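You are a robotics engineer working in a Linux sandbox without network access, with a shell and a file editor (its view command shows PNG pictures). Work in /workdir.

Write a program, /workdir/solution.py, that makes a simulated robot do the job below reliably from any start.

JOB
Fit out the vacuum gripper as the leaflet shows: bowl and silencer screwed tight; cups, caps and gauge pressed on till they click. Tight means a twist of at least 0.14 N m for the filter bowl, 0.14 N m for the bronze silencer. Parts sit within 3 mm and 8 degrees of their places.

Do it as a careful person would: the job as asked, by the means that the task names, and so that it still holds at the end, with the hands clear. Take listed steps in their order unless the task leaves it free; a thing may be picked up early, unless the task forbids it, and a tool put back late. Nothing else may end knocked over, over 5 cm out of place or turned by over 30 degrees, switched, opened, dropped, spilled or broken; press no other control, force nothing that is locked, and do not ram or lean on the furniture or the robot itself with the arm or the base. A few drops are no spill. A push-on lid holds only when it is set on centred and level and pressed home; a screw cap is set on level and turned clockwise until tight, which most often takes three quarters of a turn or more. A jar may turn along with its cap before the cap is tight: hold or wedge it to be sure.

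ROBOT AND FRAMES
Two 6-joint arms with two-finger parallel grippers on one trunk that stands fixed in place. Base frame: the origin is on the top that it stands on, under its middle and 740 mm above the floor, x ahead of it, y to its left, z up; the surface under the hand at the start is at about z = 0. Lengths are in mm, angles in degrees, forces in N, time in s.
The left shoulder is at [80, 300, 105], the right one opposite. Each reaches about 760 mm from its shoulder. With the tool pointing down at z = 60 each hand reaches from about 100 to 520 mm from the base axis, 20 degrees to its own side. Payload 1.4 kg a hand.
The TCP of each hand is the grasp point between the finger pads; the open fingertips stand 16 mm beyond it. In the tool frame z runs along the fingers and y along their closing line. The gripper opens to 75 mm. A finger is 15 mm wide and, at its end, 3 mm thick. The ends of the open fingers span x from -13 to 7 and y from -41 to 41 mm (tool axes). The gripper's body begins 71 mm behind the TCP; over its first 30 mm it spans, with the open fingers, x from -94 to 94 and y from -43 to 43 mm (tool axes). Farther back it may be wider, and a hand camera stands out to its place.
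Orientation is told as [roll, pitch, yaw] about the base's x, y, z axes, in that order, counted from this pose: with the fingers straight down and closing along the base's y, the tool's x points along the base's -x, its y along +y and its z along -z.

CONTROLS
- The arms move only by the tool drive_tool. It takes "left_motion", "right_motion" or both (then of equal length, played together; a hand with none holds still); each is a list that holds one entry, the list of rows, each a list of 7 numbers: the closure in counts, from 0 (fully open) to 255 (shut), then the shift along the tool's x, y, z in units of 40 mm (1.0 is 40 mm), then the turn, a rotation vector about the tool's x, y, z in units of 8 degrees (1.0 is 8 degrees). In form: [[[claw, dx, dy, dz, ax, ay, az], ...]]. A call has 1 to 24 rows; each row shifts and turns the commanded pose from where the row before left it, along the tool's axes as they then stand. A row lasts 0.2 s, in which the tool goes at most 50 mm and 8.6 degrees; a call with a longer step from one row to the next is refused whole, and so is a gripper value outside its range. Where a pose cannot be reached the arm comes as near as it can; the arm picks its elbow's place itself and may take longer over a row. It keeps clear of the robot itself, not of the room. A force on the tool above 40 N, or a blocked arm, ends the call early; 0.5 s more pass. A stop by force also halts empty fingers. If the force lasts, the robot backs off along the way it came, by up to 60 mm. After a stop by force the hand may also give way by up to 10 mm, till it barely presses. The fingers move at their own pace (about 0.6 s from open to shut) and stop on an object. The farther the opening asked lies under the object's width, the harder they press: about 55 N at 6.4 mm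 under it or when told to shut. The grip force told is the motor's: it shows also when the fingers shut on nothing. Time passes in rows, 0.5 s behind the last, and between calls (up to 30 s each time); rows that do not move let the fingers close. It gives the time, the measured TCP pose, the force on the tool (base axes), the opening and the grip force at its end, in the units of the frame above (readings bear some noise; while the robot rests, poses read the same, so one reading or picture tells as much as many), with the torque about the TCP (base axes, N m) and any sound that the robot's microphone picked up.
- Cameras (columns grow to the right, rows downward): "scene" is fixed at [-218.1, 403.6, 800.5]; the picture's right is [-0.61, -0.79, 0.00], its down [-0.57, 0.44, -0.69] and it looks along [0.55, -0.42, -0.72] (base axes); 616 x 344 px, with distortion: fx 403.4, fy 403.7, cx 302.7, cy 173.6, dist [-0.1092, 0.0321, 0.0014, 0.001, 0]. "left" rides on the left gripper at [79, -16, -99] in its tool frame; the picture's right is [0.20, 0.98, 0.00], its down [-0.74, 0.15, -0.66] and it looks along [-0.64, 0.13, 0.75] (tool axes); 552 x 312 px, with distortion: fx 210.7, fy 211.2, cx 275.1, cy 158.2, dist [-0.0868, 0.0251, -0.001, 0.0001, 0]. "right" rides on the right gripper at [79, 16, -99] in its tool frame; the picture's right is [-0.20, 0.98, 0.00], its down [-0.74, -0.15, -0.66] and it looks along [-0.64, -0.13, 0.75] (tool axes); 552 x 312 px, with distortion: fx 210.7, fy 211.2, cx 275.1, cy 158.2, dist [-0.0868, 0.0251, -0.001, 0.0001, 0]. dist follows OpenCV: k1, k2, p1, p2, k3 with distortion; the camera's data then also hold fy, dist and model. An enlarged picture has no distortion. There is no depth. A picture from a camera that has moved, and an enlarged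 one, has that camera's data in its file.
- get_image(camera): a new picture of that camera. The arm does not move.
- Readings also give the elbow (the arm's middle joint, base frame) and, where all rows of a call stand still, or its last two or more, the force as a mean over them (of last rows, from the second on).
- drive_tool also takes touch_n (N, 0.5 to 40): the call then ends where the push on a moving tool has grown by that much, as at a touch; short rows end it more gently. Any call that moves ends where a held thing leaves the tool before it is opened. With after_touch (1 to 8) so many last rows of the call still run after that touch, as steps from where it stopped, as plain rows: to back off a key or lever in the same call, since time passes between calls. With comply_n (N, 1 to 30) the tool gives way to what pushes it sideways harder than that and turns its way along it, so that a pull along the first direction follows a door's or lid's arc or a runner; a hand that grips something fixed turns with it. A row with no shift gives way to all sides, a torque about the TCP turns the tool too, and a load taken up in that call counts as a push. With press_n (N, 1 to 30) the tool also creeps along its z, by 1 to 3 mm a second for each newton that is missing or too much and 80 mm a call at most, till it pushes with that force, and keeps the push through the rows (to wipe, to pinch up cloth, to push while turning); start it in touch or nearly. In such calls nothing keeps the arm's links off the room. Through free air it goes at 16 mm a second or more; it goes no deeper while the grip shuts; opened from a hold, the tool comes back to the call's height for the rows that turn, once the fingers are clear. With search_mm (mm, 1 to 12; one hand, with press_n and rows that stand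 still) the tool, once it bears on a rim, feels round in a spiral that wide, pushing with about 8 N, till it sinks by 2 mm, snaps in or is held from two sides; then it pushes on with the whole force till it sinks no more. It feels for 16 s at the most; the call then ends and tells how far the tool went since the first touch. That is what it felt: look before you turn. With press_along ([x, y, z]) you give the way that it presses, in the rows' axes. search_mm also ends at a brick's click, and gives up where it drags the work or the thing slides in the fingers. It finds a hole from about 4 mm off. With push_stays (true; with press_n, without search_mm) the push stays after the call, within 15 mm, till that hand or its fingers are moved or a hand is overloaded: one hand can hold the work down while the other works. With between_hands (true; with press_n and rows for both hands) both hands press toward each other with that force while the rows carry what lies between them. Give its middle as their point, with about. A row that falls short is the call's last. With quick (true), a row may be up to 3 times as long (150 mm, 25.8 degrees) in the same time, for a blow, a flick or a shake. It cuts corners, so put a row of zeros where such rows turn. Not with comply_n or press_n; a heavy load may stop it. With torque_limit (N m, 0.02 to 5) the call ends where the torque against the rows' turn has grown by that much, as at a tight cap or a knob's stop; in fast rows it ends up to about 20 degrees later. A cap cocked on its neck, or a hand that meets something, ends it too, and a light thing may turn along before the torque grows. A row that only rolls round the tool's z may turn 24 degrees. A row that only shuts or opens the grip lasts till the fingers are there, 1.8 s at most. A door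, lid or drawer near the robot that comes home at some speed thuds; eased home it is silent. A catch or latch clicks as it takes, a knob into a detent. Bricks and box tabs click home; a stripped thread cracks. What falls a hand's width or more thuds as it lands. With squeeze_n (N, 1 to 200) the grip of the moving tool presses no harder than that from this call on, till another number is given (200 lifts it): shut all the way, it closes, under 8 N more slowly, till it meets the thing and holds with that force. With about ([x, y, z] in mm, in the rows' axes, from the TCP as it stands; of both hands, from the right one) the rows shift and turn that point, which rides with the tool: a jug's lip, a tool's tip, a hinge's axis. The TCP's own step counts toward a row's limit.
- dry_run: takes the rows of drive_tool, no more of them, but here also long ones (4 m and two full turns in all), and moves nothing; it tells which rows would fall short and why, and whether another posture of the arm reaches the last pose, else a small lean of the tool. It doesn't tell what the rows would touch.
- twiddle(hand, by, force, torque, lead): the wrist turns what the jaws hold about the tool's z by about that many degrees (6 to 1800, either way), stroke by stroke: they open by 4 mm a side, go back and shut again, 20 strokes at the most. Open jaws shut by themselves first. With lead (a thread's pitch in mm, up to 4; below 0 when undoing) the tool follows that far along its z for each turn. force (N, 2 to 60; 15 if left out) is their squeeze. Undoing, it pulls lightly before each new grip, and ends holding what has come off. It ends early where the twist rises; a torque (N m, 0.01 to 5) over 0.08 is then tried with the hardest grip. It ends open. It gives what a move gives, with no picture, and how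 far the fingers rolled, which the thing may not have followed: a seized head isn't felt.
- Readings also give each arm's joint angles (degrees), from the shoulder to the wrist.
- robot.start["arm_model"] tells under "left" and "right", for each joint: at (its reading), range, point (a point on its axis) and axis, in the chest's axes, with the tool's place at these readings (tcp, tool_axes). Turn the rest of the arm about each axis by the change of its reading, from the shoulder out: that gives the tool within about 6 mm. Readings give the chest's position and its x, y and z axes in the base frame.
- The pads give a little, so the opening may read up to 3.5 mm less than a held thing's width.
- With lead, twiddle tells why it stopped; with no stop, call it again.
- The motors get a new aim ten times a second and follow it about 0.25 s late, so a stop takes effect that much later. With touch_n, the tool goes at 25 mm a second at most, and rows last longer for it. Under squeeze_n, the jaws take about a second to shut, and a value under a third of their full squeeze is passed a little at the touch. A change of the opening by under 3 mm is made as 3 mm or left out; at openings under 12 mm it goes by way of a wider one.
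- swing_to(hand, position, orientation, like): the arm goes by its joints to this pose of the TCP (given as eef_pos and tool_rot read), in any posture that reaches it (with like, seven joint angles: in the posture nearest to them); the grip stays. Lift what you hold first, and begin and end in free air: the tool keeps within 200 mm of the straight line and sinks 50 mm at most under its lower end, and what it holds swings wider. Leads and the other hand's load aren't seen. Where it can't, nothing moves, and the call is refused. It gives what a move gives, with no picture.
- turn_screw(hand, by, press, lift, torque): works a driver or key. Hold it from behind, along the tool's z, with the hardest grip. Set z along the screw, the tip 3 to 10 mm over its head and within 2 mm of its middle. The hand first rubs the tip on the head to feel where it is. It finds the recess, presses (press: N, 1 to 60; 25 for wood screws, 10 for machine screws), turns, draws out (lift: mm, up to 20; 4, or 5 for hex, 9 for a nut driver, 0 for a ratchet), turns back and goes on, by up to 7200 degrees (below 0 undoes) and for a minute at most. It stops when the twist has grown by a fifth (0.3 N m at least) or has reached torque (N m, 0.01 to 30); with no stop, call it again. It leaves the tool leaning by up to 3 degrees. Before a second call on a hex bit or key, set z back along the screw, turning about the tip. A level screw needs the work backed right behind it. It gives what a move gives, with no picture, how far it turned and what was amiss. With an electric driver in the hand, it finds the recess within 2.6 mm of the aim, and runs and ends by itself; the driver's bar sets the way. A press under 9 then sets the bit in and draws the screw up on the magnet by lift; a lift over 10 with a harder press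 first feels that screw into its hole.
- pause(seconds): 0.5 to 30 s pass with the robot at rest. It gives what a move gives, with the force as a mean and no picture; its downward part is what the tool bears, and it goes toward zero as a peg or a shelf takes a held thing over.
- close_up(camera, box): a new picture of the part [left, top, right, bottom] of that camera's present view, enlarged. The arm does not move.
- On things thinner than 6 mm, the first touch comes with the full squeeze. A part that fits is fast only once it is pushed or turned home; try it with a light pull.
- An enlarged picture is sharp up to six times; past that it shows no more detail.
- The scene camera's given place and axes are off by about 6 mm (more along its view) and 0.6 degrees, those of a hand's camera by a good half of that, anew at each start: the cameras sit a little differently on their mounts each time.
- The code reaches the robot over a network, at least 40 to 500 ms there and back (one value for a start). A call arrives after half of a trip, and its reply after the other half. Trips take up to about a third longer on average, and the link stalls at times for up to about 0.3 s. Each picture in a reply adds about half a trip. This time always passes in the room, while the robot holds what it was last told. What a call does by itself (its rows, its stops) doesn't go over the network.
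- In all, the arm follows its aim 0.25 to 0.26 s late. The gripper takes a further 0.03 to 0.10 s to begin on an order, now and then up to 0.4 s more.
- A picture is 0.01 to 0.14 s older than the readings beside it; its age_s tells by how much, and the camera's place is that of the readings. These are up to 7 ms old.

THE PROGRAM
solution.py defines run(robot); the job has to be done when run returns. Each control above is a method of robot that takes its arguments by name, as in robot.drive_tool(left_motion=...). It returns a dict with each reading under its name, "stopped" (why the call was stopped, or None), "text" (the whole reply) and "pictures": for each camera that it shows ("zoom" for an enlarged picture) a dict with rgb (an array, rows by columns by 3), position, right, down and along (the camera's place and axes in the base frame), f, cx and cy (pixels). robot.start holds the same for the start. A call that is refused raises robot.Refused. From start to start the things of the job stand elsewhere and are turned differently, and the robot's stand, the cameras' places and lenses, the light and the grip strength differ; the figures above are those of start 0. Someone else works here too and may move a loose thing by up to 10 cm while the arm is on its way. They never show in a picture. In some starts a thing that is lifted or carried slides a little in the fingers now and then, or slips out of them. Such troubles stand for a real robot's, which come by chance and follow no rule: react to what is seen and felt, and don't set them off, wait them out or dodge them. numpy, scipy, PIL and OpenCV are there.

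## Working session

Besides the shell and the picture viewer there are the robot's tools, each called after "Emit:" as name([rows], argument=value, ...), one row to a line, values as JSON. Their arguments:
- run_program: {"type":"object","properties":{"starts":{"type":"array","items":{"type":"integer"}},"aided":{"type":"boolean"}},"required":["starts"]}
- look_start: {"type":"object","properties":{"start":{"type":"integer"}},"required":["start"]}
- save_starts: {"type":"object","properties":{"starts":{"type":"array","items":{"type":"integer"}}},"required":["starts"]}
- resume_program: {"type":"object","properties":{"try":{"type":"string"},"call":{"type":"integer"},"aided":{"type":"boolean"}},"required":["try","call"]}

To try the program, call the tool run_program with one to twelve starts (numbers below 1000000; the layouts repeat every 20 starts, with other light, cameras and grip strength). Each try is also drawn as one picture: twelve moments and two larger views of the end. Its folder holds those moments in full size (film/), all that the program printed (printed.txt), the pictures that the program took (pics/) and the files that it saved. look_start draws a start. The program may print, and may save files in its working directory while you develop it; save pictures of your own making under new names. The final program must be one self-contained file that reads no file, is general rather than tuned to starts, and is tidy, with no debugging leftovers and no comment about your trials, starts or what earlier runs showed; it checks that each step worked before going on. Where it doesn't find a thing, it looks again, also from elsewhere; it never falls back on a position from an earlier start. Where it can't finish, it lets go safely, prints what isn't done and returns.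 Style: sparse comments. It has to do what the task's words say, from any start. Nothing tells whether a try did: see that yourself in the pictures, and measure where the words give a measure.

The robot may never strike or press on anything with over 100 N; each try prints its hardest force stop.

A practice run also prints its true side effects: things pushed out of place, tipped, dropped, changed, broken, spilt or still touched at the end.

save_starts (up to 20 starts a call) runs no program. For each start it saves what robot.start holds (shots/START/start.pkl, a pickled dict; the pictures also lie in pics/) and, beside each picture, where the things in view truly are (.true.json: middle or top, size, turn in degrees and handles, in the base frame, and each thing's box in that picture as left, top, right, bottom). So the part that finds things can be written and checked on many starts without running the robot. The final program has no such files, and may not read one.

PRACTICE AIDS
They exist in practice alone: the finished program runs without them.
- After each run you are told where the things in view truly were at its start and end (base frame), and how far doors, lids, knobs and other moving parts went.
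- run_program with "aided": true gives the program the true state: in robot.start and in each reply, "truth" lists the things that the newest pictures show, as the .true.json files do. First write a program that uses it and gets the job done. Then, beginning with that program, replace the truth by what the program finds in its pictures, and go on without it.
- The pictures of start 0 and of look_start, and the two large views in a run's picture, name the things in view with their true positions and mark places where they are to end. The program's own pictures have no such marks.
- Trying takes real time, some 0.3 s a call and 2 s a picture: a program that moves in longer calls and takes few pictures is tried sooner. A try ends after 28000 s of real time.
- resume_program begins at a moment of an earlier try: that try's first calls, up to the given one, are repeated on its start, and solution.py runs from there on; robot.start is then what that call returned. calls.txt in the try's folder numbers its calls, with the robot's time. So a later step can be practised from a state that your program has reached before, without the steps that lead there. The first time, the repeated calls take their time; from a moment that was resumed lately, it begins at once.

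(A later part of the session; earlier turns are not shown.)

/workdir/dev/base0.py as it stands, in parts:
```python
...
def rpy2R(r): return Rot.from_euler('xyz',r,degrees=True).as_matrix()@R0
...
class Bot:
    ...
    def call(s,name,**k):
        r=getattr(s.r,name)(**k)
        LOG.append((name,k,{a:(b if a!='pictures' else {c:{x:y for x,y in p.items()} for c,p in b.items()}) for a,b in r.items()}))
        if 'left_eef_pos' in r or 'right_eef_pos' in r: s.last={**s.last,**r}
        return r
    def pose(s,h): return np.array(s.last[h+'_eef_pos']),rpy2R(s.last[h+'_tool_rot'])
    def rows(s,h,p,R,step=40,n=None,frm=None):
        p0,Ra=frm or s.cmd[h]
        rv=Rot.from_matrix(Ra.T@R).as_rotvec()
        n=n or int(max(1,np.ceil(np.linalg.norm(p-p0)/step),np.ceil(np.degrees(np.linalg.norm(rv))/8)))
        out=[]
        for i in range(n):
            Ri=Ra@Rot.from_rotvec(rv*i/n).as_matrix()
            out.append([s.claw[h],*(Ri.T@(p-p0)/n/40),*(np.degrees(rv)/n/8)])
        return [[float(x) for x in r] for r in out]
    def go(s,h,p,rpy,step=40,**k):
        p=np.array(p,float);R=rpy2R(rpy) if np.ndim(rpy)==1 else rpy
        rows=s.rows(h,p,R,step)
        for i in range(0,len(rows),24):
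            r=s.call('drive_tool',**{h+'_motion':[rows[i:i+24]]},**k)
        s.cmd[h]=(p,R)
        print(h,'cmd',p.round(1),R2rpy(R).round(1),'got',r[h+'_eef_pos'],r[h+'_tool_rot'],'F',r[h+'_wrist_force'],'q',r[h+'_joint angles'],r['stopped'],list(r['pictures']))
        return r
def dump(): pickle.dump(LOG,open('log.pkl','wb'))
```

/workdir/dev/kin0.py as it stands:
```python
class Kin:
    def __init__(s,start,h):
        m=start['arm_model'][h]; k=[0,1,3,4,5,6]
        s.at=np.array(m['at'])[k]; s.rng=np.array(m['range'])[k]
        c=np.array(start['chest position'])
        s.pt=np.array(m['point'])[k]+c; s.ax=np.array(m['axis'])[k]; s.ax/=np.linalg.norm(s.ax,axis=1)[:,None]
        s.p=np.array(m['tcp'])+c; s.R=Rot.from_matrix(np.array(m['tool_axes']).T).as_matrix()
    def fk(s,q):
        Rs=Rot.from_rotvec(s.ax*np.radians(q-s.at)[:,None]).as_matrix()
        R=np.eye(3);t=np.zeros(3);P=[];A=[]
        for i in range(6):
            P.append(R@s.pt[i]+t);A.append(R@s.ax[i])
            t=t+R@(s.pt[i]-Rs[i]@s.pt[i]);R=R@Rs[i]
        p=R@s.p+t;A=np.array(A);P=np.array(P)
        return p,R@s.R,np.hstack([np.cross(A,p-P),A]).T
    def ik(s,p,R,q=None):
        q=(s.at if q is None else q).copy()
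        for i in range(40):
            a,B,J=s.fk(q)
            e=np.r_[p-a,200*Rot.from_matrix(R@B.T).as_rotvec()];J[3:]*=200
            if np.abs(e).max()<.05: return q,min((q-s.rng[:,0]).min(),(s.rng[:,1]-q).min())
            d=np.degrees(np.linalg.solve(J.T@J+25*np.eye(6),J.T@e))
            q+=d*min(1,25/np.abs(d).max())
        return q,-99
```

View /workdir/pics/a.png

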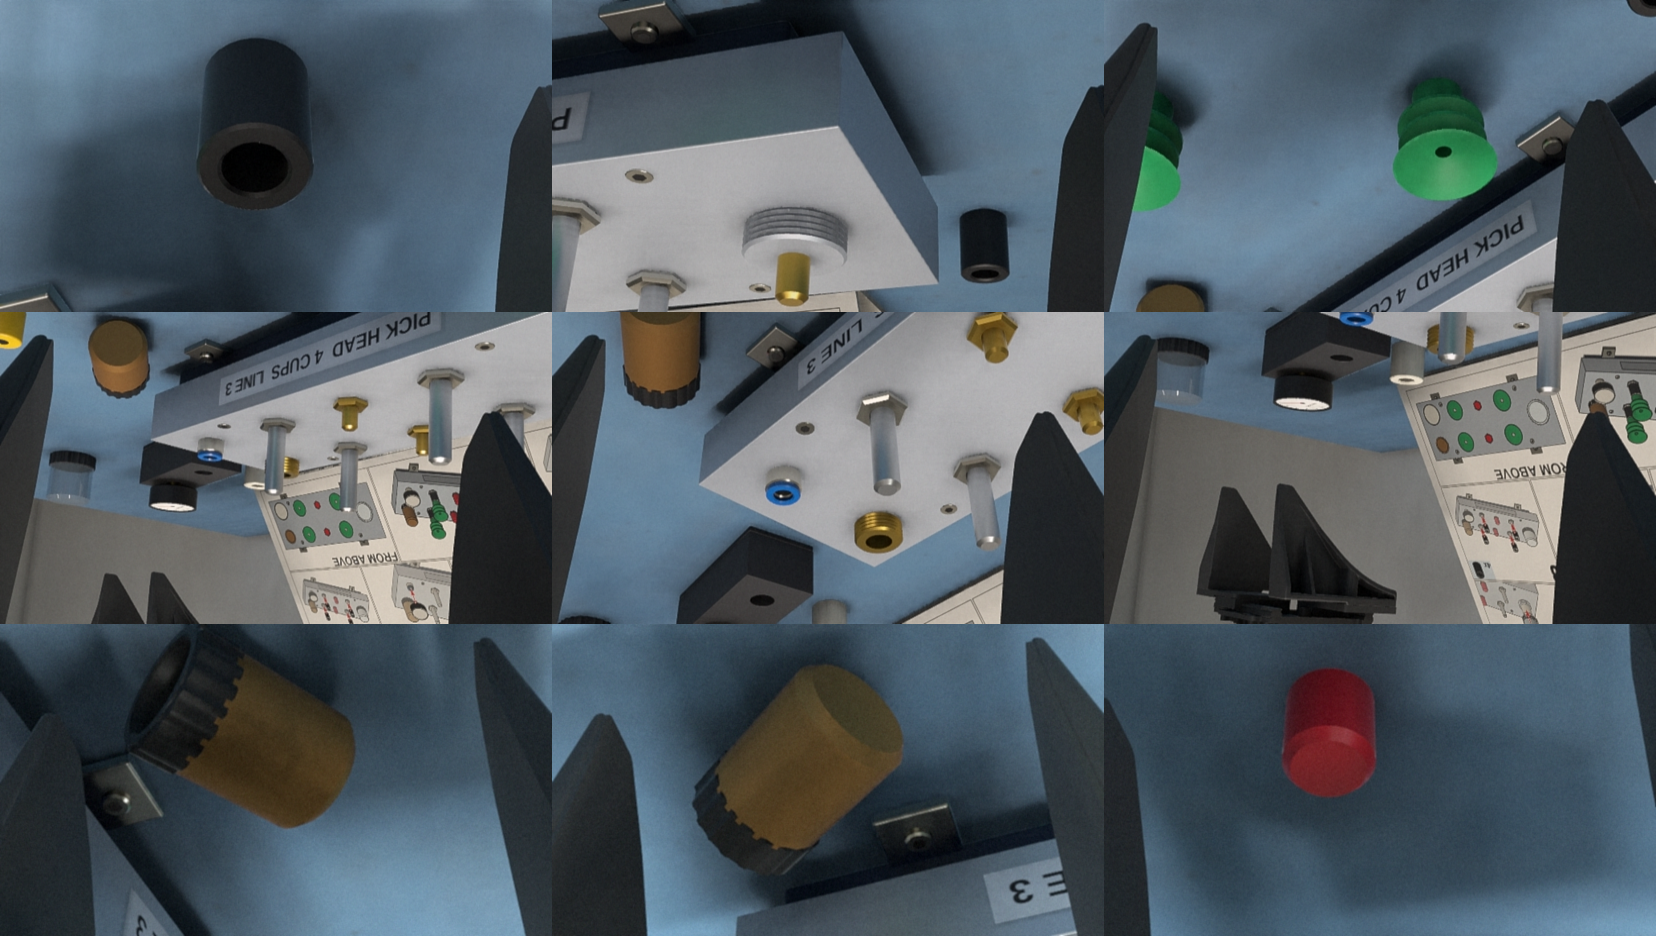

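```bash
cd /workdir; sed -i 's/p0,Ra=frm or s.cmd\[h\]/p0,Ra=frm or s.pose(h)/' dev/base0.py; sed -i "s/^        print(h,'cmd'.*/        x=[l for l in r['text'].split('\\\\n') if 'short' in l]\n        if x or r['stopped']: print(h,p,x,r['stopped'])/" dev/base0.py; cat dev/base0.py dev/kin0.py > solution.py; cat >> solution.py <<'E'
def toolR(h,p,tilt,roll=0):
    b=np.array([60,300 if h=='left' else -300]); a=np.degrees(np.arctan2(p[1]-b[1],p[0]-b[0]))+roll
    return rpy2R([0,-tilt,a])
def run(robot):
    b=Bot(robot)
    def view(h,c,tilt,up,w=120,roll=0):
        c=np.array(c,float)
        R=toolR(h,c,tilt,roll)
        cam=R@np.array([79,-16 if h=='left' else 16,-99.])
        p=c+cam/np.linalg.norm(cam)*up
        b.go(h,np.r_[b.pose(h)[0][:2],110],b.pose(h)[1])
        b.go(h,np.r_[p[:2],110],R)
        b.go(h,p,R)
        r=b.call('close_up',camera=h,box=[275-w/2,158-w*.28,275+w/2,158+w*.28])
    view('left',[114,137,18],0,40,150,0)
    view('left',[154,48,18],35,70,130,0)
    view('left',[156,-20,22],0,50,150,50); view('left',[156,-20,22],30,60,150,50)
    view('left',[437,208,13],35,60,100,-40)
    b.go('left',[330,300,110],[0,-10,0])
    view('right',[399,-114,9],35,70,100,-70)
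    view('right',[348,-344,22],0,55,150); view('right',[348,-344,22],30,70,150,-20)
    view('right',[389,-232,38],0,55,150); view('right',[389,-232,38],40,70,150,-20)
    view('right',[460,-208,13],0,70,120,70); view('right',[460,-208,13],30,70,120,60)
    h='right'
    b.go(h,[400,-250,110],toolR(h,[400,-250],20))
    b.go(h,[330,-120,100],toolR(h,[330,-120],15))
    def step(d,n=1,hold=0):
        p,R=b.pose(h);q=np.array(b.last[h+'_joint angles'])
        d=np.array(d,float).reshape(-1,3)
        rows=[[0,*map(float,R.T@x/40),0,0,0] for x in d]+[[0]*7]*hold
        r=b.call('drive_tool',right_motion=[rows])
        print(d.sum(0).round(1),(b.pose(h)[0]-p).round(1),'dq',(np.array(r[h+'_joint angles'])-q).round(1)[[0,1,3,4,5,6]],r[h+'_wrist_force'],r[h+'_torque'],r['time_s'])
    t=np.array([-.555,.832,0]);rad=np.array([.832,.555,0]);z=np.array([0,0,1.])
    for ax in (t,rad,z):
        for s in [1]*6+[-1]*8+[1]*5: step(ax*s)
        print()
    step([0,0,0],hold=10)
    dump()
E
```

```text
(no output)
```

Emit:
run_program(starts=[1])

```text
start 1: the program ran to its end; ended at 120 s after 109 calls; force stops 1, the hardest at 40 N; side effects: none; picture: runs/006_start1/film.png
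truly, at the start (base frame, mm): spacer sleeve middle [233.0, 211.0, 13.0], turned 140.0 degrees; spacer sleeve middle [182.0, 367.0, 13.0], turned -157.0 degrees; spacer sleeve middle [437.0, 208.0, 13.0], turned 122.0 degrees; spacer sleeve middle [283.0, 347.0, 13.0], turned 105.0 degrees; filter element middle [460.0, -208.0, 13.0], turned -16.0 degrees; ejector cartridge middle [156.0, -20.0, 22.0], turned 21.0 degrees; suction cup middle [114.0, 137.0, 18.0], turned -69.0 degrees; suction cup middle [231.0, 125.0, 18.0], turned -64.0 degrees; suction cup middle [154.0, 48.0, 18.0], turned -55.0 degrees; suction cup middle [420.0, 398.0, 18.0], turned 128.0 degrees; blanking cap middle [216.0, -213.0, 9.0], turned 96.0 degrees; blanking cap middle [399.0, -114.0, 9.0], turned -21.0 degrees; filter bowl middle [348.0, -344.0, 22.0], turned -116.0 degrees; bronze silencer middle [235.0, -59.0, 16.0], turned 123.0 degrees; vacuum gauge middle [389.0, -232.0, 38.0], turned -81.0 degrees; parts stand middle [385.0, -207.0, 17.0], turned -81.0 degrees
truly, at the end (base frame, mm): spacer sleeve middle [233.0, 211.0, 13.0], turned 140.0 degrees; spacer sleeve middle [182.0, 367.0, 13.0], turned -157.0 degrees; spacer sleeve middle [437.0, 208.0, 13.0], turned 122.0 degrees; spacer sleeve middle [283.0, 347.0, 13.0], turned 105.0 degrees; filter element middle [460.0, -208.0, 13.0], turned -16.0 degrees; ejector cartridge middle [156.0, -20.0, 22.0], turned 21.0 degrees; suction cup middle [114.0, 137.0, 18.0], turned -69.0 degrees; suction cup middle [231.0, 125.0, 18.0], turned -64.0 degrees; suction cup middle [154.0, 48.0, 18.0], turned -55.0 degrees; suction cup middle [420.0, 398.0, 18.0], turned 128.0 degrees; blanking cap middle [216.0, -213.0, 9.0], turned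 96.0 degrees; blanking cap middle [399.0, -114.0, 9.0], turned -21.0 degrees; filter bowl middle [348.0, -344.0, 22.0], turned -116.0 degrees; bronze silencer middle [235.0, -59.0, 16.0], turned 123.0 degrees; vacuum gauge middle [380.0, -223.0, 38.0], turned -69.0 degrees; parts stand middle [377.0, -198.0, 17.0], turned -84.0 degrees
  -0.1  0.   0.   0. ] [0.1, -1.0, -0.1] [0.01, 0.01, 0.0] 96.0
[0.8 0.6 0. ] [1.5 0.5 1. ] dq [-0.1  0.1 -0.3  0.   0.  -0.1] [-2.8, -1.7, -2.4] [0.01, -0.01, 0.03] 97.0
[0.8 0.6 0. ] [-0.2  0.2  0.1] dq [0.  0.  0.  0.  0.  0.1] [-1.4, -1.7, -0.7] [0.0, 0.02, -0.03] 97.9
[0.8 0.6 0. ] [ 0.6  1.3 -0.3] dq [ 0.2  0.3 -0.2  0.   0.   0. ] [-0.7, -1.0, 1.7] [-0.01, 0.04, 0.05] 98.8

[0. 0. 1.] [ 0.9 -0.5  1.3] dq [-0.2  0.  -0.3  0.2  0.  -0.1] [-2.5, -0.8, -1.5] [0.03, -0.04, 0.01] 99.8
[0. 0. 1.] [0.1 0.5 0. ] dq [ 0.   0.  -0.1  0.   0.   0.1] [-1.2, -1.3, 0.1] [0.01, -0.04, -0.02] 100.8
[0. 0. 1.] [0.1 0.4 1.2] dq [ 0.1  0.1 -0.3  0.2  0.   0. ] [-1.5, -1.0, -0.4] [0.05, -0.02, 0.04] 101.7
[0. 0. 1.] [-0.3 -0.2  0.5] dq [ 0.   0.  -0.1  0.3  0.   0. ] [-3.0, -2.2, -1.5] [0.04, -0.04, 0.03] 102.8
[0. 0. 1.] [-0.2 -0.4  1. ] dq [ 0.   0.  -0.3  0.3  0.   0. ] [-1.7, -1.1, -0.9] [0.01, -0.02, -0.01] 103.7
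[0. 0. 1.] [0.9 0.5 2.4] dq [-0.1  0.  -0.5  0.4  0.  -0.1] [-1.2, -1.4, -1.6] [-0.01, -0.01, 0.01] 104.6
[ 0.  0. -1.] [-0.1  0.2 -0.1] dq [0.  0.  0.  0.  0.  0.1] [-0.1, 0.1, -0.1] [-0.04, 0.0, 0.01] 105.5
[ 0.  0. -1.] [ 0.5  0.  -0.4] dq [ 0.   0.1  0.  -0.2  0.  -0.1] [1.3, 0.7, 1.6] [-0.02, 0.04, -0.02] 106.5
[ 0.  0. -1.] [ 0.4 -0.6 -1. ] dq [-0.1  0.   0.2 -0.2  0.   0. ] [-2.9, -1.3, -0.6] [-0.04, 0.03, -0.03] 107.4
[ 0.  0. -1.] [-0.4  0.7 -0.6] dq [ 0.1  0.   0.2 -0.2  0.   0.1] [1.3, 0.1, 0.2] [0.0, 0.03, 0.01] 108.3
[ 0.  0. -1.] [ 0.3  0.5 -0.7] dq [ 0.1  0.   0.1 -0.2  0.   0. ] [-0.5, -0.8, 0.4] [-0.02, 0.03, 0.01] 109.2
[ 0.  0. -1.] [-0.2  0.  -1.3] dq [ 0.   0.   0.3 -0.3  0.   0. ] [0.1, -0.3, 0.6] [-0.01, 0.01, 0.05] 110.2
[ 0.  0. -1.] [-0.2  0.2 -0.3] dq [ 0.   0.   0.1 -0.1  0.   0. ] [1.7, 1.0, 2.3] [-0.03, 0.08, 0.04] 111.1
[ 0.  0. -1.] [ 0.2 -0.2 -1.4] dq [ 0.   0.   0.3 -0.2  0.   0. ] [-0.5, -0.9, 0.2] [-0.01, 0.04, 0.0] 112.0
[0. 0. 1.] [0.  0.  0.1] dq [0. 0. 0. 0. 0. 0.] [0.0, -0.2, 0.5] [-0.01, 0.02, 0.0] 112.9
[0. 0. 1.] [0. 0. 0.] dq [0. 0. 0. 0. 0. 0.] [-1.8, 0.0, 0.5] [0.01, -0.02, 0.0] 113.9
[0. 0. 1.] [-0.4 -0.2  0. ] dq [ 0.   0.  -0.1  0.1  0.   0. ] [-1.0, 0.4, -1.1] [0.07, -0.02, 0.02] 114.8
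[0. 0. 1.] [-0.5 -0.5  0.5] dq [ 0.   0.  -0.1  0.2  0.   0. ] [0.2, -1.4, 0.1] [-0.01, -0.02, -0.01] 115.7
[0. 0. 1.] [ 0.9 -0.6  1.1] dq [-0.2  0.1 -0.3  0.2  0.  -0.1] [-3.5, -2.9, -3.5] [0.01, -0.02, -0.05] 116.7

[0. 0. 0.] [-0.3  0.7  0.2] dq [ 0.1 -0.1  0.   0.   0.   0.1] [-2.3, -0.1, -0.4] [0.04, -0.01, 0.03] 119.6
```

```bash
cd /workdir; python3 - <<'E'
import cv2, numpy as np,glob,pickle
L=pickle.load(open('runs/006_start1/log.pkl','rb'))
ims=[cv2.resize(r['pictures']['zoom']['rgb'][:,:,::-1],(552,312)) for n,k,r in L if n=='close_up' and k['camera']!='scene']
cv2.imwrite('pics/a.png',np.vstack([np.hstack(ims[i*3:i*3+3]) for i in range(4)]))
E
head -32 runs/006_start1/printed.txt | cut -c1-260
```

```text
left [101.4569892  158.9201613   49.01901689] ["left hand out of reach, approached as far as the arm can: row 2 (row 2: the arm would meet the robot's body; short by 10.0 mm and 0.0 degrees)"] None
left [122.49737684 107.35161312  37.62067161] ["left hand out of reach, approached as far as the arm can: row 1 (row 1: the arm would meet the robot's body; short by 25.0 mm and 0.0 degrees)"] None
left [102.12662431  -4.9851433  110.        ] ["left hand out of reach, approached as far as the arm can: row 3 (row 3: the arm would meet the robot's body; short by 5.0 mm and 6.0 degrees)"] None
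left [102.12662431  -4.9851433   43.73047331] ["left hand out of reach, approached as far as the arm can: row 1 (row 1: the arm would meet the robot's body; short by 33.0 mm and 7.0 degrees)"] None
right [354.69573316 -63.48108092  28.62067161] [] stopped in row 3 (right hand): the force on the tool passed its limit at 40 N (the readings are from after the stop); the commanded pose is now the measured one
[-0.6  0.8  0. ] [-0.5  0.6  0. ] dq [ 0.1  0.  -0.1  0.  -0.1  0. ] [-1.2, -1.1, -0.8] [0.04, -0.02, 0.02] 63.9
[-0.6  0.8  0. ] [-0.3  0.3  0.1] dq [0.1 0.1 0.  0.1 0.1 0.3] [-4.0, -2.3, -2.4] [0.02, -0.06, 0.0] 64.9
[-0.6  0.8  0. ] [0.4 0.8 0.1] dq [ 0.1  0.3 -0.4  0.3  0.   0. ] [-0.8, -1.7, 0.1] [0.05, -0.03, 0.0] 65.8
[-0.6  0.8  0. ] [-0.5  0.8 -0.1] dq [0.1 0.  0.  0.  0.  0.1] [-0.3, -0.9, 0.1] [0.02, 0.02, 0.03] 66.8
[-0.6  0.8  0. ] [-0.3  0.7  0. ] dq [0.2 0.  0.  0.  0.  0.1] [-0.1, -0.3, 0.3] [0.0, -0.02, -0.01] 67.7
[-0.6  0.8  0. ] [-1.2  1.3  0.2] dq [0.2 0.  0.  0.  0.  0.3] [0.4, -0.8, 0.0] [0.0, -0.04, 0.03] 68.6
[ 0.6 -0.8  0. ] [ 0.4 -0.5 -0.1] dq [-0.1  0.   0.   0.   0.  -0.1] [-1.1, -0.8, 0.7] [0.02, -0.01, 0.01] 69.6
[ 0.6 -0.8  0. ] [ 0.2 -0.1  0. ] dq [0. 0. 0. 0. 0. 0.] [-0.7, -0.6, 0.4] [-0.01, 0.02, 0.0] 70.5
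[ 0.6 -0.8  0. ] [ 0.5 -0.6  0. ] dq [-0.1  0.   0.   0.   0.  -0.1] [-1.7, -0.2, 0.2] [0.0, -0.01, 0.02] 71.5
[ 0.6 -0.8  0. ] [ 0.4 -0.5  0. ] dq [-0.1  0.   0.   0.   0.  -0.1] [-1.2, -0.3, -0.4] [0.02, 0.01, 0.0] 72.4
[ 0.6 -0.8  0. ] [ 1.  -1.6  0.1] dq [-0.3  0.   0.   0.   0.  -0.3] [-0.7, 0.1, 0.5] [0.0, -0.01, -0.02] 73.3
[ 0.6 -0.8  0. ] [ 0.4 -0.7 -0.1] dq [-0.1  0.   0.   0.   0.  -0.1] [-2.2, -0.1, -0.3] [0.03, -0.05, 0.0] 74.3
[ 0.6 -0.8  0. ] [ 0.6 -0.7  0.1] dq [-0.2  0.   0.   0.   0.  -0.2] [-1.0, 0.3, -0.2] [0.0, 0.03, -0.02] 75.2
[ 0.6 -0.8  0. ] [ 0.7 -1.  -0.2] dq [-0.2  0.1  0.   0.   0.  -0.1] [-1.4, -0.9, -0.6] [0.01, -0.02, -0.05] 76.2
[-0.6  0.8  0. ] [0.1 0.  0. ] dq [0. 0. 0. 0. 0. 0.] [-1.2, -0.1, 0.3] [-0.01, -0.02, 0.02] 77.1
[-0.6  0.8  0. ] [-0.8  1.1  0. ] dq [ 0.3 -0.1  0.   0.   0.   0. ] [0.3, 0.2, -0.3] [-0.01, -0.04, 0.03] 78.1
[-0.6  0.8  0. ] [0. 0. 0.] dq [0. 0. 0. 0. 0. 0.] [-0.9, 0.9, 0.5] [0.02, 0.01, 0.02] 79.0
[-0.6  0.8  0. ] [-0.4  0.5 -0.1] dq [0.1 0.  0.  0.  0.  0.2] [-0.9, -0.8, -0.2] [0.0, -0.01, 0.0] 80.0
[-0.6  0.8  0. ] [-0.9  1.1  0.1] dq [0.2 0.  0.  0.  0.  0.1] [-0.8, -0.7, 0.7] [0.02, 0.0, -0.01] 80.9

[0.8 0.6 0. ] [ 0.3 -0.1 -0.9] dq [-0.1  0.2 -0.1  0.   0.   0.1] [-1.3, -0.6, 0.3] [-0.01, 0.04, -0.04] 81.9
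[0.8 0.6 0. ] [-0.2  0.4  0.1] dq [0.1 0.  0.  0.  0.  0. ] [-1.8, -0.6, 0.5] [0.0, 0.0, 0.04] 82.8
[0.8 0.6 0. ] [ 1.   0.6 -0.3] dq [ 0.   0.3 -0.3  0.   0.   0. ] [-1.5, -1.6, -1.1] [0.02, -0.03, -0.02] 83.8
[0.8 0.6 0. ] [1.6 1.1 0.4] dq [ 0.   0.3 -0.4  0.   0.   0. ] [-1.2, -0.5, -0.9] [0.03, 0.0, 0.02] 84.7
[0.8 0.6 0. ] [ 1.   0.9 -0.1] dq [ 0.   0.3 -0.3  0.   0.   0. ] [-1.7, -0.9, -1.4] [0.02, -0.03, 0.03] 85.7
[0.8 0.6 0. ] [ 0.   0.  -0.5] dq [0.  0.1 0.  0.  0.  0. ] [-0.5, -1.0, 0.4] [-0.03, 0.0, 0.04] 86.6
[-0.8 -0.6  0. ] [0. 0. 0.] dq [0. 0. 0. 0. 0. 0.] [-0.8, -0.8, -0.8] [-0.01, 0.02, 0.0] 87.6
```

View /workdir/pics/a.png

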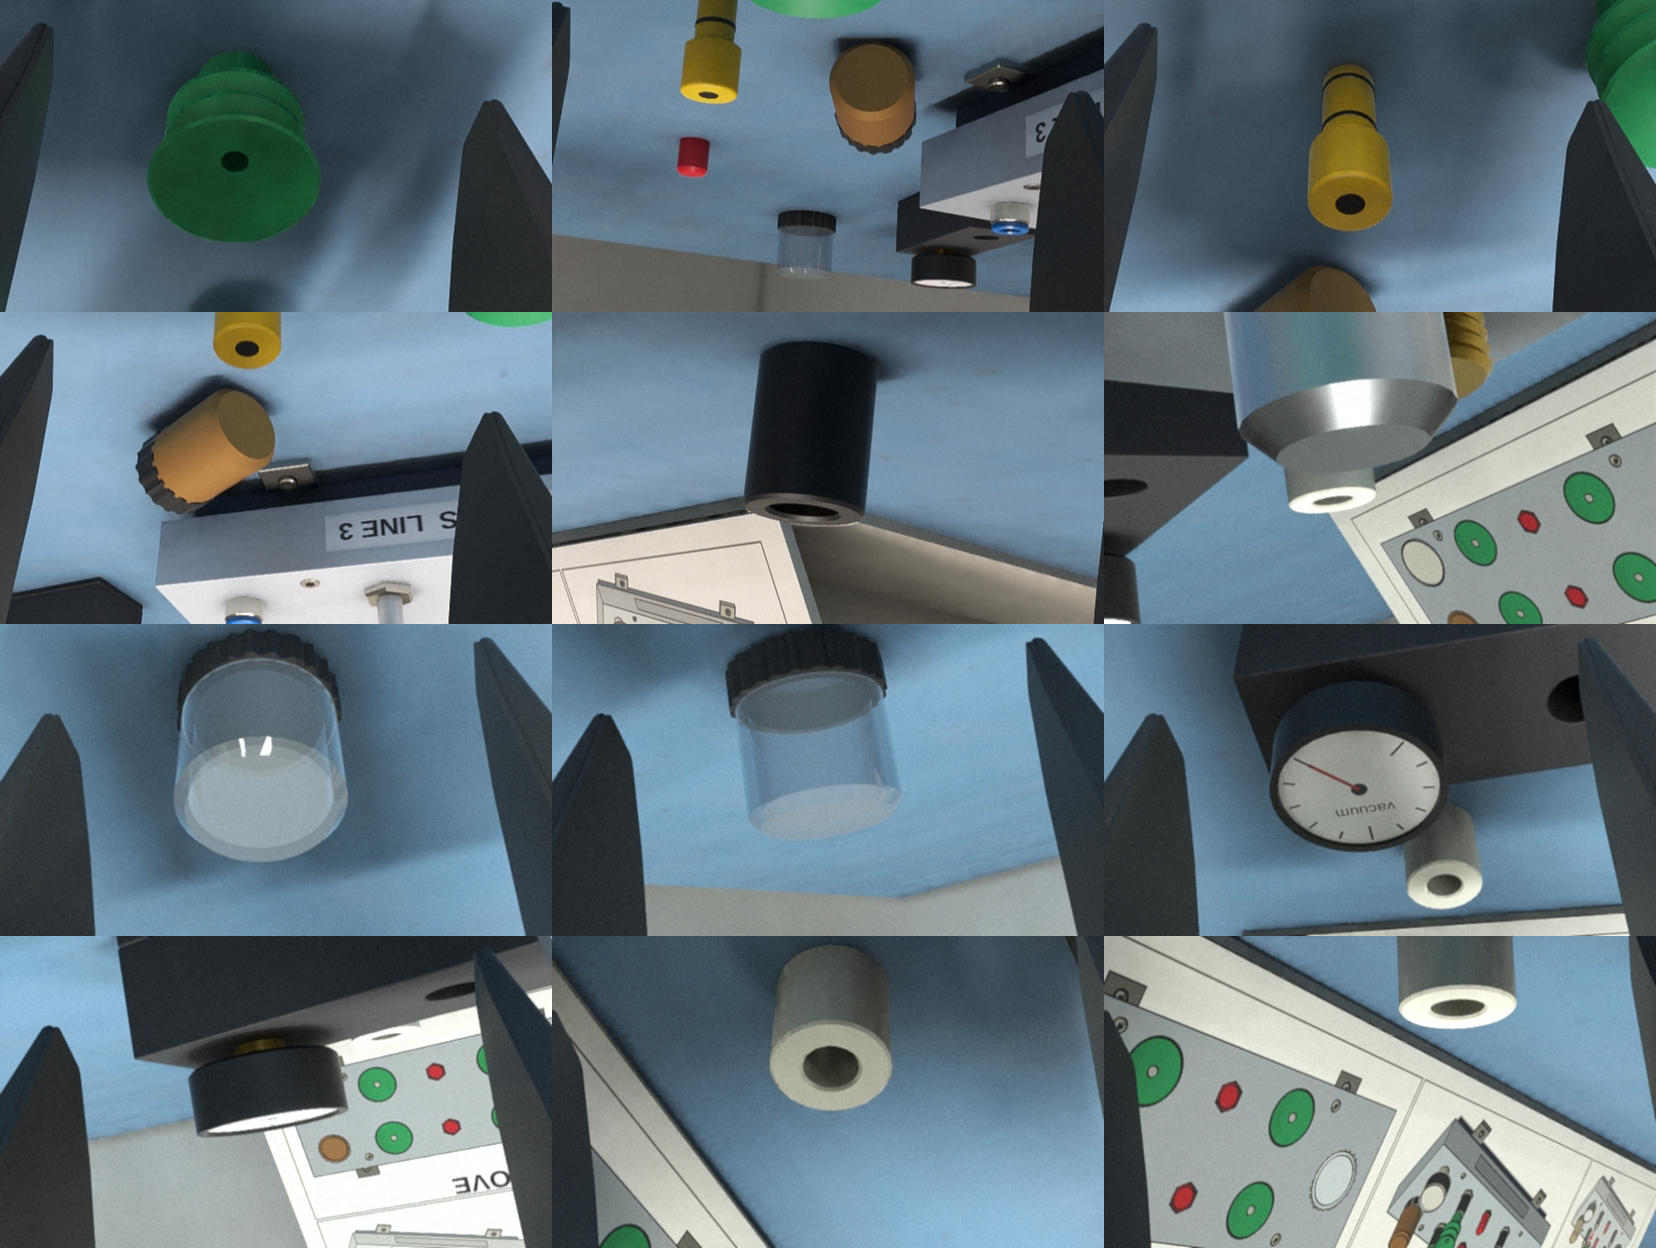

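```bash
cd /workdir; cat > dev/t1.py <<'E'
exec(open('dev/base0.py').read())
from scipy.optimize import least_squares
def cam(p): return np.array(p['position']),np.array([p['right'],p['down'],p['along']]).T,p['f'],p['cx'],p['cy']
import json
S=json.load(open('runs/002_start1/pics/008_zoom.json'))
L=pickle.load(open('runs/004_start1/log.pkl','rb'))
H=[r['pictures']['zoom'] for n,k,r in L if n=='close_up' and k['camera']!='scene']
obs=[]
def add(v,off,**d):
    for k,(x,y) in d.items(): obs.append((v,k,x-off[0],y-off[1]))
add(0,(616,0),cFL=(824,12),cNL=(740,103),cFR=(1102,223),cNR=(1018,329),spig=(810,67),sFL=(872,62),sNL=(803,136),sFR=(1034,185),sNR=(967,265),tFL=(893,78),tNL=(847,130),tFR=(1001,160),tNR=(955,213),nF=(943,132),nN=(898,183),port=(1055,220),blue=(1011,272))
add(1,(0,0),sNL=(244,55),sFL=(309,220),tNL=(175,156),tFL=(238,266),spig=(349,145),cFL=(428,201),nN=(84,168))
add(2,(552,0),sNL=(844,52),sFL=(817,227),tNL=(751,116),tFL=(748,245),spig=(897,181),cNL=(998,45),cFL=(921,252),nN=(614,68),nF=(638,196))
add(5,(552,315),sNR=(611,401),sNL=(996,456),sFR=(641,563),tNR=(661,487),tNL=(939,521),tFL=(899,619),nN=(807,473),nF=(794,572),spig=(1031,563),port=(571,543),cFL=(1020,611))
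add(10,(0,945),blue=(212,1020),port=(191,1135),sNR=(294,999),sFR=(244,1163),tNR=(359,1092),tFR=(309,1200),nN=(459,1093),cFR=(132,1154))
add(11,(552,945),blue=(734,1057),port=(774,1163),sNR=(796,999),sFR=(838,1168),tNR=(882,1056),tFR=(898,1181),nN=(1016,997),nF=(1005,1124),cNR=(648,1007),cFR=(741,1200))
V=[S]+H
names=sorted({o[1] for o in obs}); vs=sorted({o[0] for o in obs})
def proj(v,d,X):
    t,R,f,cx,cy=cam(V[v]); R=Rot.from_rotvec(d[3:]).as_matrix()@R
    q=R.T@(X-t-d[:3]); return np.array([f*q[0]/q[2]+cx,f*q[1]/q[2]+cy])
def res(x):
    P=x[:len(names)*3].reshape(-1,3);D=x[len(names)*3:].reshape(-1,6)
    r=[proj(v,D[vs.index(v)],P[names.index(k)])-(a,b) for v,k,a,b in obs]
    return np.r_[np.ravel(r),(D[0]/[6,6,6,.01,.01,.01]),(D[1:]/[8,8,8,.06,.06,.06]).ravel()]
P0=[]
for k in names:
    v,_,a,b=[o for o in obs if o[1]==k][0];t,R,f,cx,cy=cam(V[v]);d=R@[(a-cx)/f,(b-cy)/f,1];P0.append(t+d*(45-t[2])/d[2])
s=least_squares(res,np.r_[np.ravel(P0),np.zeros(6*len(vs))],x_scale='jac')
print(np.std(s.fun));P=dict(zip(names,s.x[:len(names)*3].reshape(-1,3)))
D=s.x[len(names)*3:].reshape(-1,6);print(np.c_[D[:,:3],np.degrees(D[:,3:])].round(1))
o=np.mean([P[k] for k in names if k[0]=='c'],0);Y=P['cFL']+P['cNL']-P['cFR']-P['cNR'];X=P['cFL']-P['cNL']+P['cFR']-P['cNR']
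Y/=np.linalg.norm(Y);Z=np.cross(X,Y);Z/=np.linalg.norm(Z);X=np.cross(Y,Z);print(o,X,Y,Z)
for k in names: print(k,(np.array([X,Y,Z])@(P[k]-o)).round(1))
E
python3 dev/t1.py
```

```text
0.5133268214861024
[[-0.4  0.2 -0.4 -0.2  0.   0.4]
 [ 4.8  2.7  1.7 -0.   1.2 -2.1]
 [-0.6 -0.7 -0.5  1.3  0.6 -2.1]
 [ 4.1  0.3 -1.8  2.1  1.2 -2.2]
 [-4.3 -2.2  0.3  2.4 -0.1 -1.3]
 [-3.1 -0.4  1.1  1.8 -0.4 -0.6]]
[332.70720565  46.5859364   49.05034134] [0.99963546 0.01455775 0.02273792] [-0.01514232  0.99955367  0.02575194] [-0.02235288 -0.02608686  0.99940974]
blue [ -29.4 -115.3   13. ]
cFL [ 54.2 146.9  -1.1]
cFR [  54.7 -146.1    1.1]
cNL [-54.2 146.8   1.1]
cNR [ -54.7 -147.5   -1.1]
nF [28.2 -0.8 15.4]
nN [-28.6  -0.5  16.6]
port [  29.9 -116.3    8.2]
sFL [43.6 85.6  1.3]
sFR [ 44.5 -85.2   1.7]
sNL [-43.7  85.9   3.8]
sNR [-44.2 -84.1   5.8]
spig [ -0.  116.2  23.1]
tFL [31.1 53.8 40.3]
tFR [ 31.3 -55.2  40.1]
tNL [-27.1  54.4  41.8]
tNR [-27.2 -54.9  42.5]
```

```bash
cd /workdir; cat > dev/fit0.py <<'E'
import numpy as np, cv2, pickle, json
from scipy.spatial.transform import Rotation as Rot
from scipy.optimize import least_squares
def cam(p):
    R=Rot.from_matrix(np.array([p['right'],p['down'],p['along']]).T).as_matrix()
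    return np.array(p['position'],float),R
def lathe(prof,o,C,n=36,m=6):
    X=[];D=[];th=np.linspace(0,2*np.pi,n,endpoint=False)
    c,s=np.cos(th),np.sin(th);z0=np.zeros(n)
    for r,z in prof:
        if r>0.01: X.append(np.c_[r*c,r*s,z0+z]);D.append(np.c_[-s,c,z0])
    q=C-o;cr=np.hypot(q[0],q[1]);ph=np.arctan2(q[1],q[0])
    for (ra,za),(rb,zb) in zip(prof,prof[1:]):
        if zb-za>2.2:
            k=np.clip((ra-(rb-ra)/(zb-za)*(za-q[2]))/cr,-1,1)
            for sg in(1,-1):
                a=ph+sg*np.arccos(k);e=np.array([np.cos(a),np.sin(a),0])
                A=ra*e+[0,0,za];B=rb*e+[0,0,zb];x,d=line(A,B,m);X.append(x);D.append(d)
    return np.vstack(X)+o,np.vstack(D)
def line(A,B,m):
    A=np.array(A,float);B=np.array(B,float);t=(np.arange(m)+.5)[:,None]/m
    return A+t*(B-A),np.tile((B-A)/np.linalg.norm(B-A),(m,1))
def lut(prof):
    p=np.array(prof,float);z0=p[:,1].min()
    full=np.vstack([p,[[-1 if p[-1,0]<.01 else p[-1,0],p[-1,1]],[-1 if p[0,0]<.01 else p[0,0],p[0,1]]]])
    im=np.zeros((int((p[:,1].max()-z0)*20)+21,int(p[:,0].max()*20)+21),np.uint8)
    cv2.fillPoly(im,[np.round((full-[0,z0])*20+[0,10]).astype(np.int32)],1)
    return cv2.erode(im,np.ones((3,3),np.uint8)),z0-.5
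STEPS=np.r_[np.arange(.4,4,.4),np.arange(4,70,1.5)]
def visible(X,C,solids,box=None):
    d=C-X;d/=np.linalg.norm(d,axis=1)[:,None]
    P=X[:,None]+d[:,None]*STEPS[None,:,None];hid=np.zeros(P.shape[:2],bool)
    for prof,o in solids:
        im,z0=lut(prof);Q=P-o
        ir=(np.hypot(Q[...,0],Q[...,1])*20).astype(int).clip(0,im.shape[1]-1);iz=((Q[...,2]-z0)*20).astype(int).clip(0,im.shape[0]-1)
        hid|=im[iz,ir]>0
    if box is not None: hid|=((P>box[0]+.05)&(P<box[1]-.05)).all(-1)
    return ~hid.any(1)
def project(p,C,R,X):
    q=(X-C)@R;return q[:,:2]/q[:,2:]*p['f']+[p['cx'],p['cy']]
def normals(p,C,R,X,D):
    u=project(p,C,R,X);t=project(p,C,R,X+D*.05)-u;t/=np.linalg.norm(t,axis=1)[:,None]+1e-12
    return u,np.c_[-t[:,1],t[:,0]]
def match(p,u,n,rng,thr=.012):
    im=p.setdefault('_im',cv2.GaussianBlur(np.sqrt(p['rgb'].astype(np.float32)/255+.01),(0,0),.6))
    s=np.arange(-rng-1,rng+1.01,.5);t=np.c_[n[:,1],-n[:,0]]
    pr=0
    for k in(-1,0,1):
        m=(u[:,None]+k*t[:,None]+s[None,:,None]*n[:,None]).astype(np.float32)
        pr=pr+cv2.remap(im,m[...,0],m[...,1],cv2.INTER_CUBIC,borderMode=cv2.BORDER_REPLICATE)/3
    g=np.linalg.norm(pr[:,2:]-pr[:,:-2],axis=2);s=s[1:-1]
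    a,b,c=g[:,:-2],g[:,1:-1],g[:,2:];pk=(b>=a)&(b>c)&(b>thr)
    pos=s[1:-1]+.25*(a-c)/np.minimum(a-2*b+c,-1e-9)
    sc=np.where(pk,np.sqrt(np.minimum(b,.1))*np.exp(-np.minimum((pos/rng)**2*2,50)),0);j=sc.argmax(1);i=np.arange(len(u))
    return pos[i,j],sc[i,j]>0,b[i,j]
def draw(p,u,ok=None,k=2):
    im=cv2.resize(p['rgb'][:,:,::-1],None,fx=k,fy=k,interpolation=cv2.INTER_CUBIC)
    for i,(x,y) in enumerate(u):
        if abs(x)<5000 and abs(y)<5000: cv2.circle(im,(int((x+.5)*k*8-4),int((y+.5)*k*8-4)),8,(0,255,0) if ok is None or ok[i] else (0,0,255),-1,cv2.LINE_AA,3)
    return im
E
cat > dev/t2.py <<'E'
exec(open('dev/fit0.py').read())
PAR=dict(W=55,Lh=150,T=25,sx=30,sy=55,sr=5,sh=42,sc=1.5,hr=10.4,hh=4,nr=4,nh=16,nc=1.2,nhr=8.1,nhh=4,ey=118,br=15.5,bh=10,bc=.8,pr=4.5,ph=24,pc=1,
 orr=12,oh=10,oc=1,oi=6,ur=8.5,uh=9,vr=7.5,vh=13,vi=4,cx=45,cy=86,cr=3.8,ci=1.8,a1=0,a2=0)
def model(P,C):
    g=type('g',(),P);E=[];S=[]
    def lat(prof,x,y,n=30,occ=None):
        o=np.array([x,y,0.]);E.append(lathe(prof,o,C,n));S.append((occ or prof,o))
    def hexn(r,h,x,y,a):
        v=[np.array([x+r*np.cos(t),y+r*np.sin(t),0]) for t in np.radians(a+np.arange(7)*60)]
        for A,B in zip(v,v[1:]):
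            E.append(line(A+[0,0,h],B+[0,0,h],4));E.append(line(A,B,4))
        S.append(([(0,0),(r*.86,0),(r*.86,h),(0,h)],np.array([x,y,0.])))
    for sx in(-1,1):
        for sy in(-1,1):
            lat([(g.sr,g.hh),(g.sr,g.sh-g.sc),(g.sr-g.sc,g.sh),(0,g.sh)],sx*g.sx,sy*g.sy,20);hexn(g.hr,g.hh,sx*g.sx,sy*g.sy,g.a1)
            E.append(lathe([(g.cr,0),(g.ci,0)],np.array([sx*g.cx,sy*g.cy,0]),C,12))
        lat([(g.nr,g.nhh),(g.nr,g.nh-g.nc),(g.nr-g.nc,g.nh),(0,g.nh)],sx*g.sx,0,20);hexn(g.nhr,g.nhh,sx*g.sx,0,g.a2)
        for z in(0,-g.T):
            E.append(line([sx*g.W,-g.Lh,z],[sx*g.W,g.Lh,z],60));E.append(line([-g.W,sx*g.Lh,z],[g.W,sx*g.Lh,z],25))
    lat([(g.br,0),(g.br,g.bh-g.bc),(g.br-g.bc,g.bh),(0,g.bh)],0,g.ey,40)
    lat([(g.pr,g.bh),(g.pr,g.ph-g.pc),(g.pr-g.pc,g.ph),(0,g.ph)],0,g.ey,20)
    lat([(g.orr,0),(g.orr,g.oh-g.oc),(g.orr-g.oc,g.oh),(g.oi,g.oh)],g.sx,-g.ey)
    lat([(g.ur,0),(g.ur,g.uh),(g.vr,g.uh),(g.vr,g.vh),(g.vi,g.vh)],-g.sx,-g.ey)
    return np.vstack([e[0] for e in E]),np.vstack([e[1] for e in E]),S,np.array([[-g.W,-g.Lh,-g.T],[g.W,g.Lh,0]])
E
cat >> dev/t1.py <<'E'
M=np.array([X,Y,Z]);out=[]
Pm={'blue':(-30,-118,13),'cFL':(55,150,0),'cFR':(55,-150,0),'cNL':(-55,150,0),'cNR':(-55,-150,0),'nF':(30,0,16),'nN':(-30,0,16),'port':(30,-118,10),'sFL':(45,86,0),'sFR':(45,-86,0),'sNL':(-45,86,0),'sNR':(-45,-86,0),'spig':(0,118,24),'tFL':(30,55,42),'tFR':(30,-55,42),'tNL':(-30,55,42),'tNR':(-30,-55,42)}
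for v in vs:
    t,R,f,cx,cy=cam(V[v]);ob=[x for x in obs if x[0]==v]
    def r(d):
        q=(np.array([Pm[x[1]] for x in ob])-M@(t-o)-d[:3])@(Rot.from_rotvec(d[3:]).as_matrix()@M@R)
        return (q[:,:2]/q[:,2:]*f+[cx,cy]-[x[2:] for x in ob]).ravel()
    s=least_squares(r,np.zeros(6));print(v,np.std(s.fun))
    out.append((v,M@(t-o)+s.x[:3],Rot.from_rotvec(s.x[3:]).as_matrix()@M@R))
pickle.dump((out,M,o),open('dev/init.pkl','wb'))
E
python3 dev/t1.py | tail -6
cat > dev/t3.py <<'E'
exec(open('dev/t2.py').read())
out,M,o=pickle.load(open('dev/init.pkl','rb'))
L=pickle.load(open('runs/004_start1/log.pkl','rb'))
H=[r['pictures']['zoom'] for n,k,r in L if n=='close_up' and k['camera']!='scene']
ims=[]
for v,C,R in out[1:]:
    p=H[v-1];X,D,S,box=model(PAR,C);ok=visible(X,C,S,box)
    ims.append(draw(p,project(p,C,R,X[ok]))[:630])
cv2.imwrite('pics/a.png',np.vstack([ims[1],ims[4]]))
E
python3 dev/t3.py
```

```text
0 1.4262356717861895
1 1.3353183687943722
2 1.96461486490082
5 1.6799462126455325
10 1.52485259065813
11 1.8767964093585578
```

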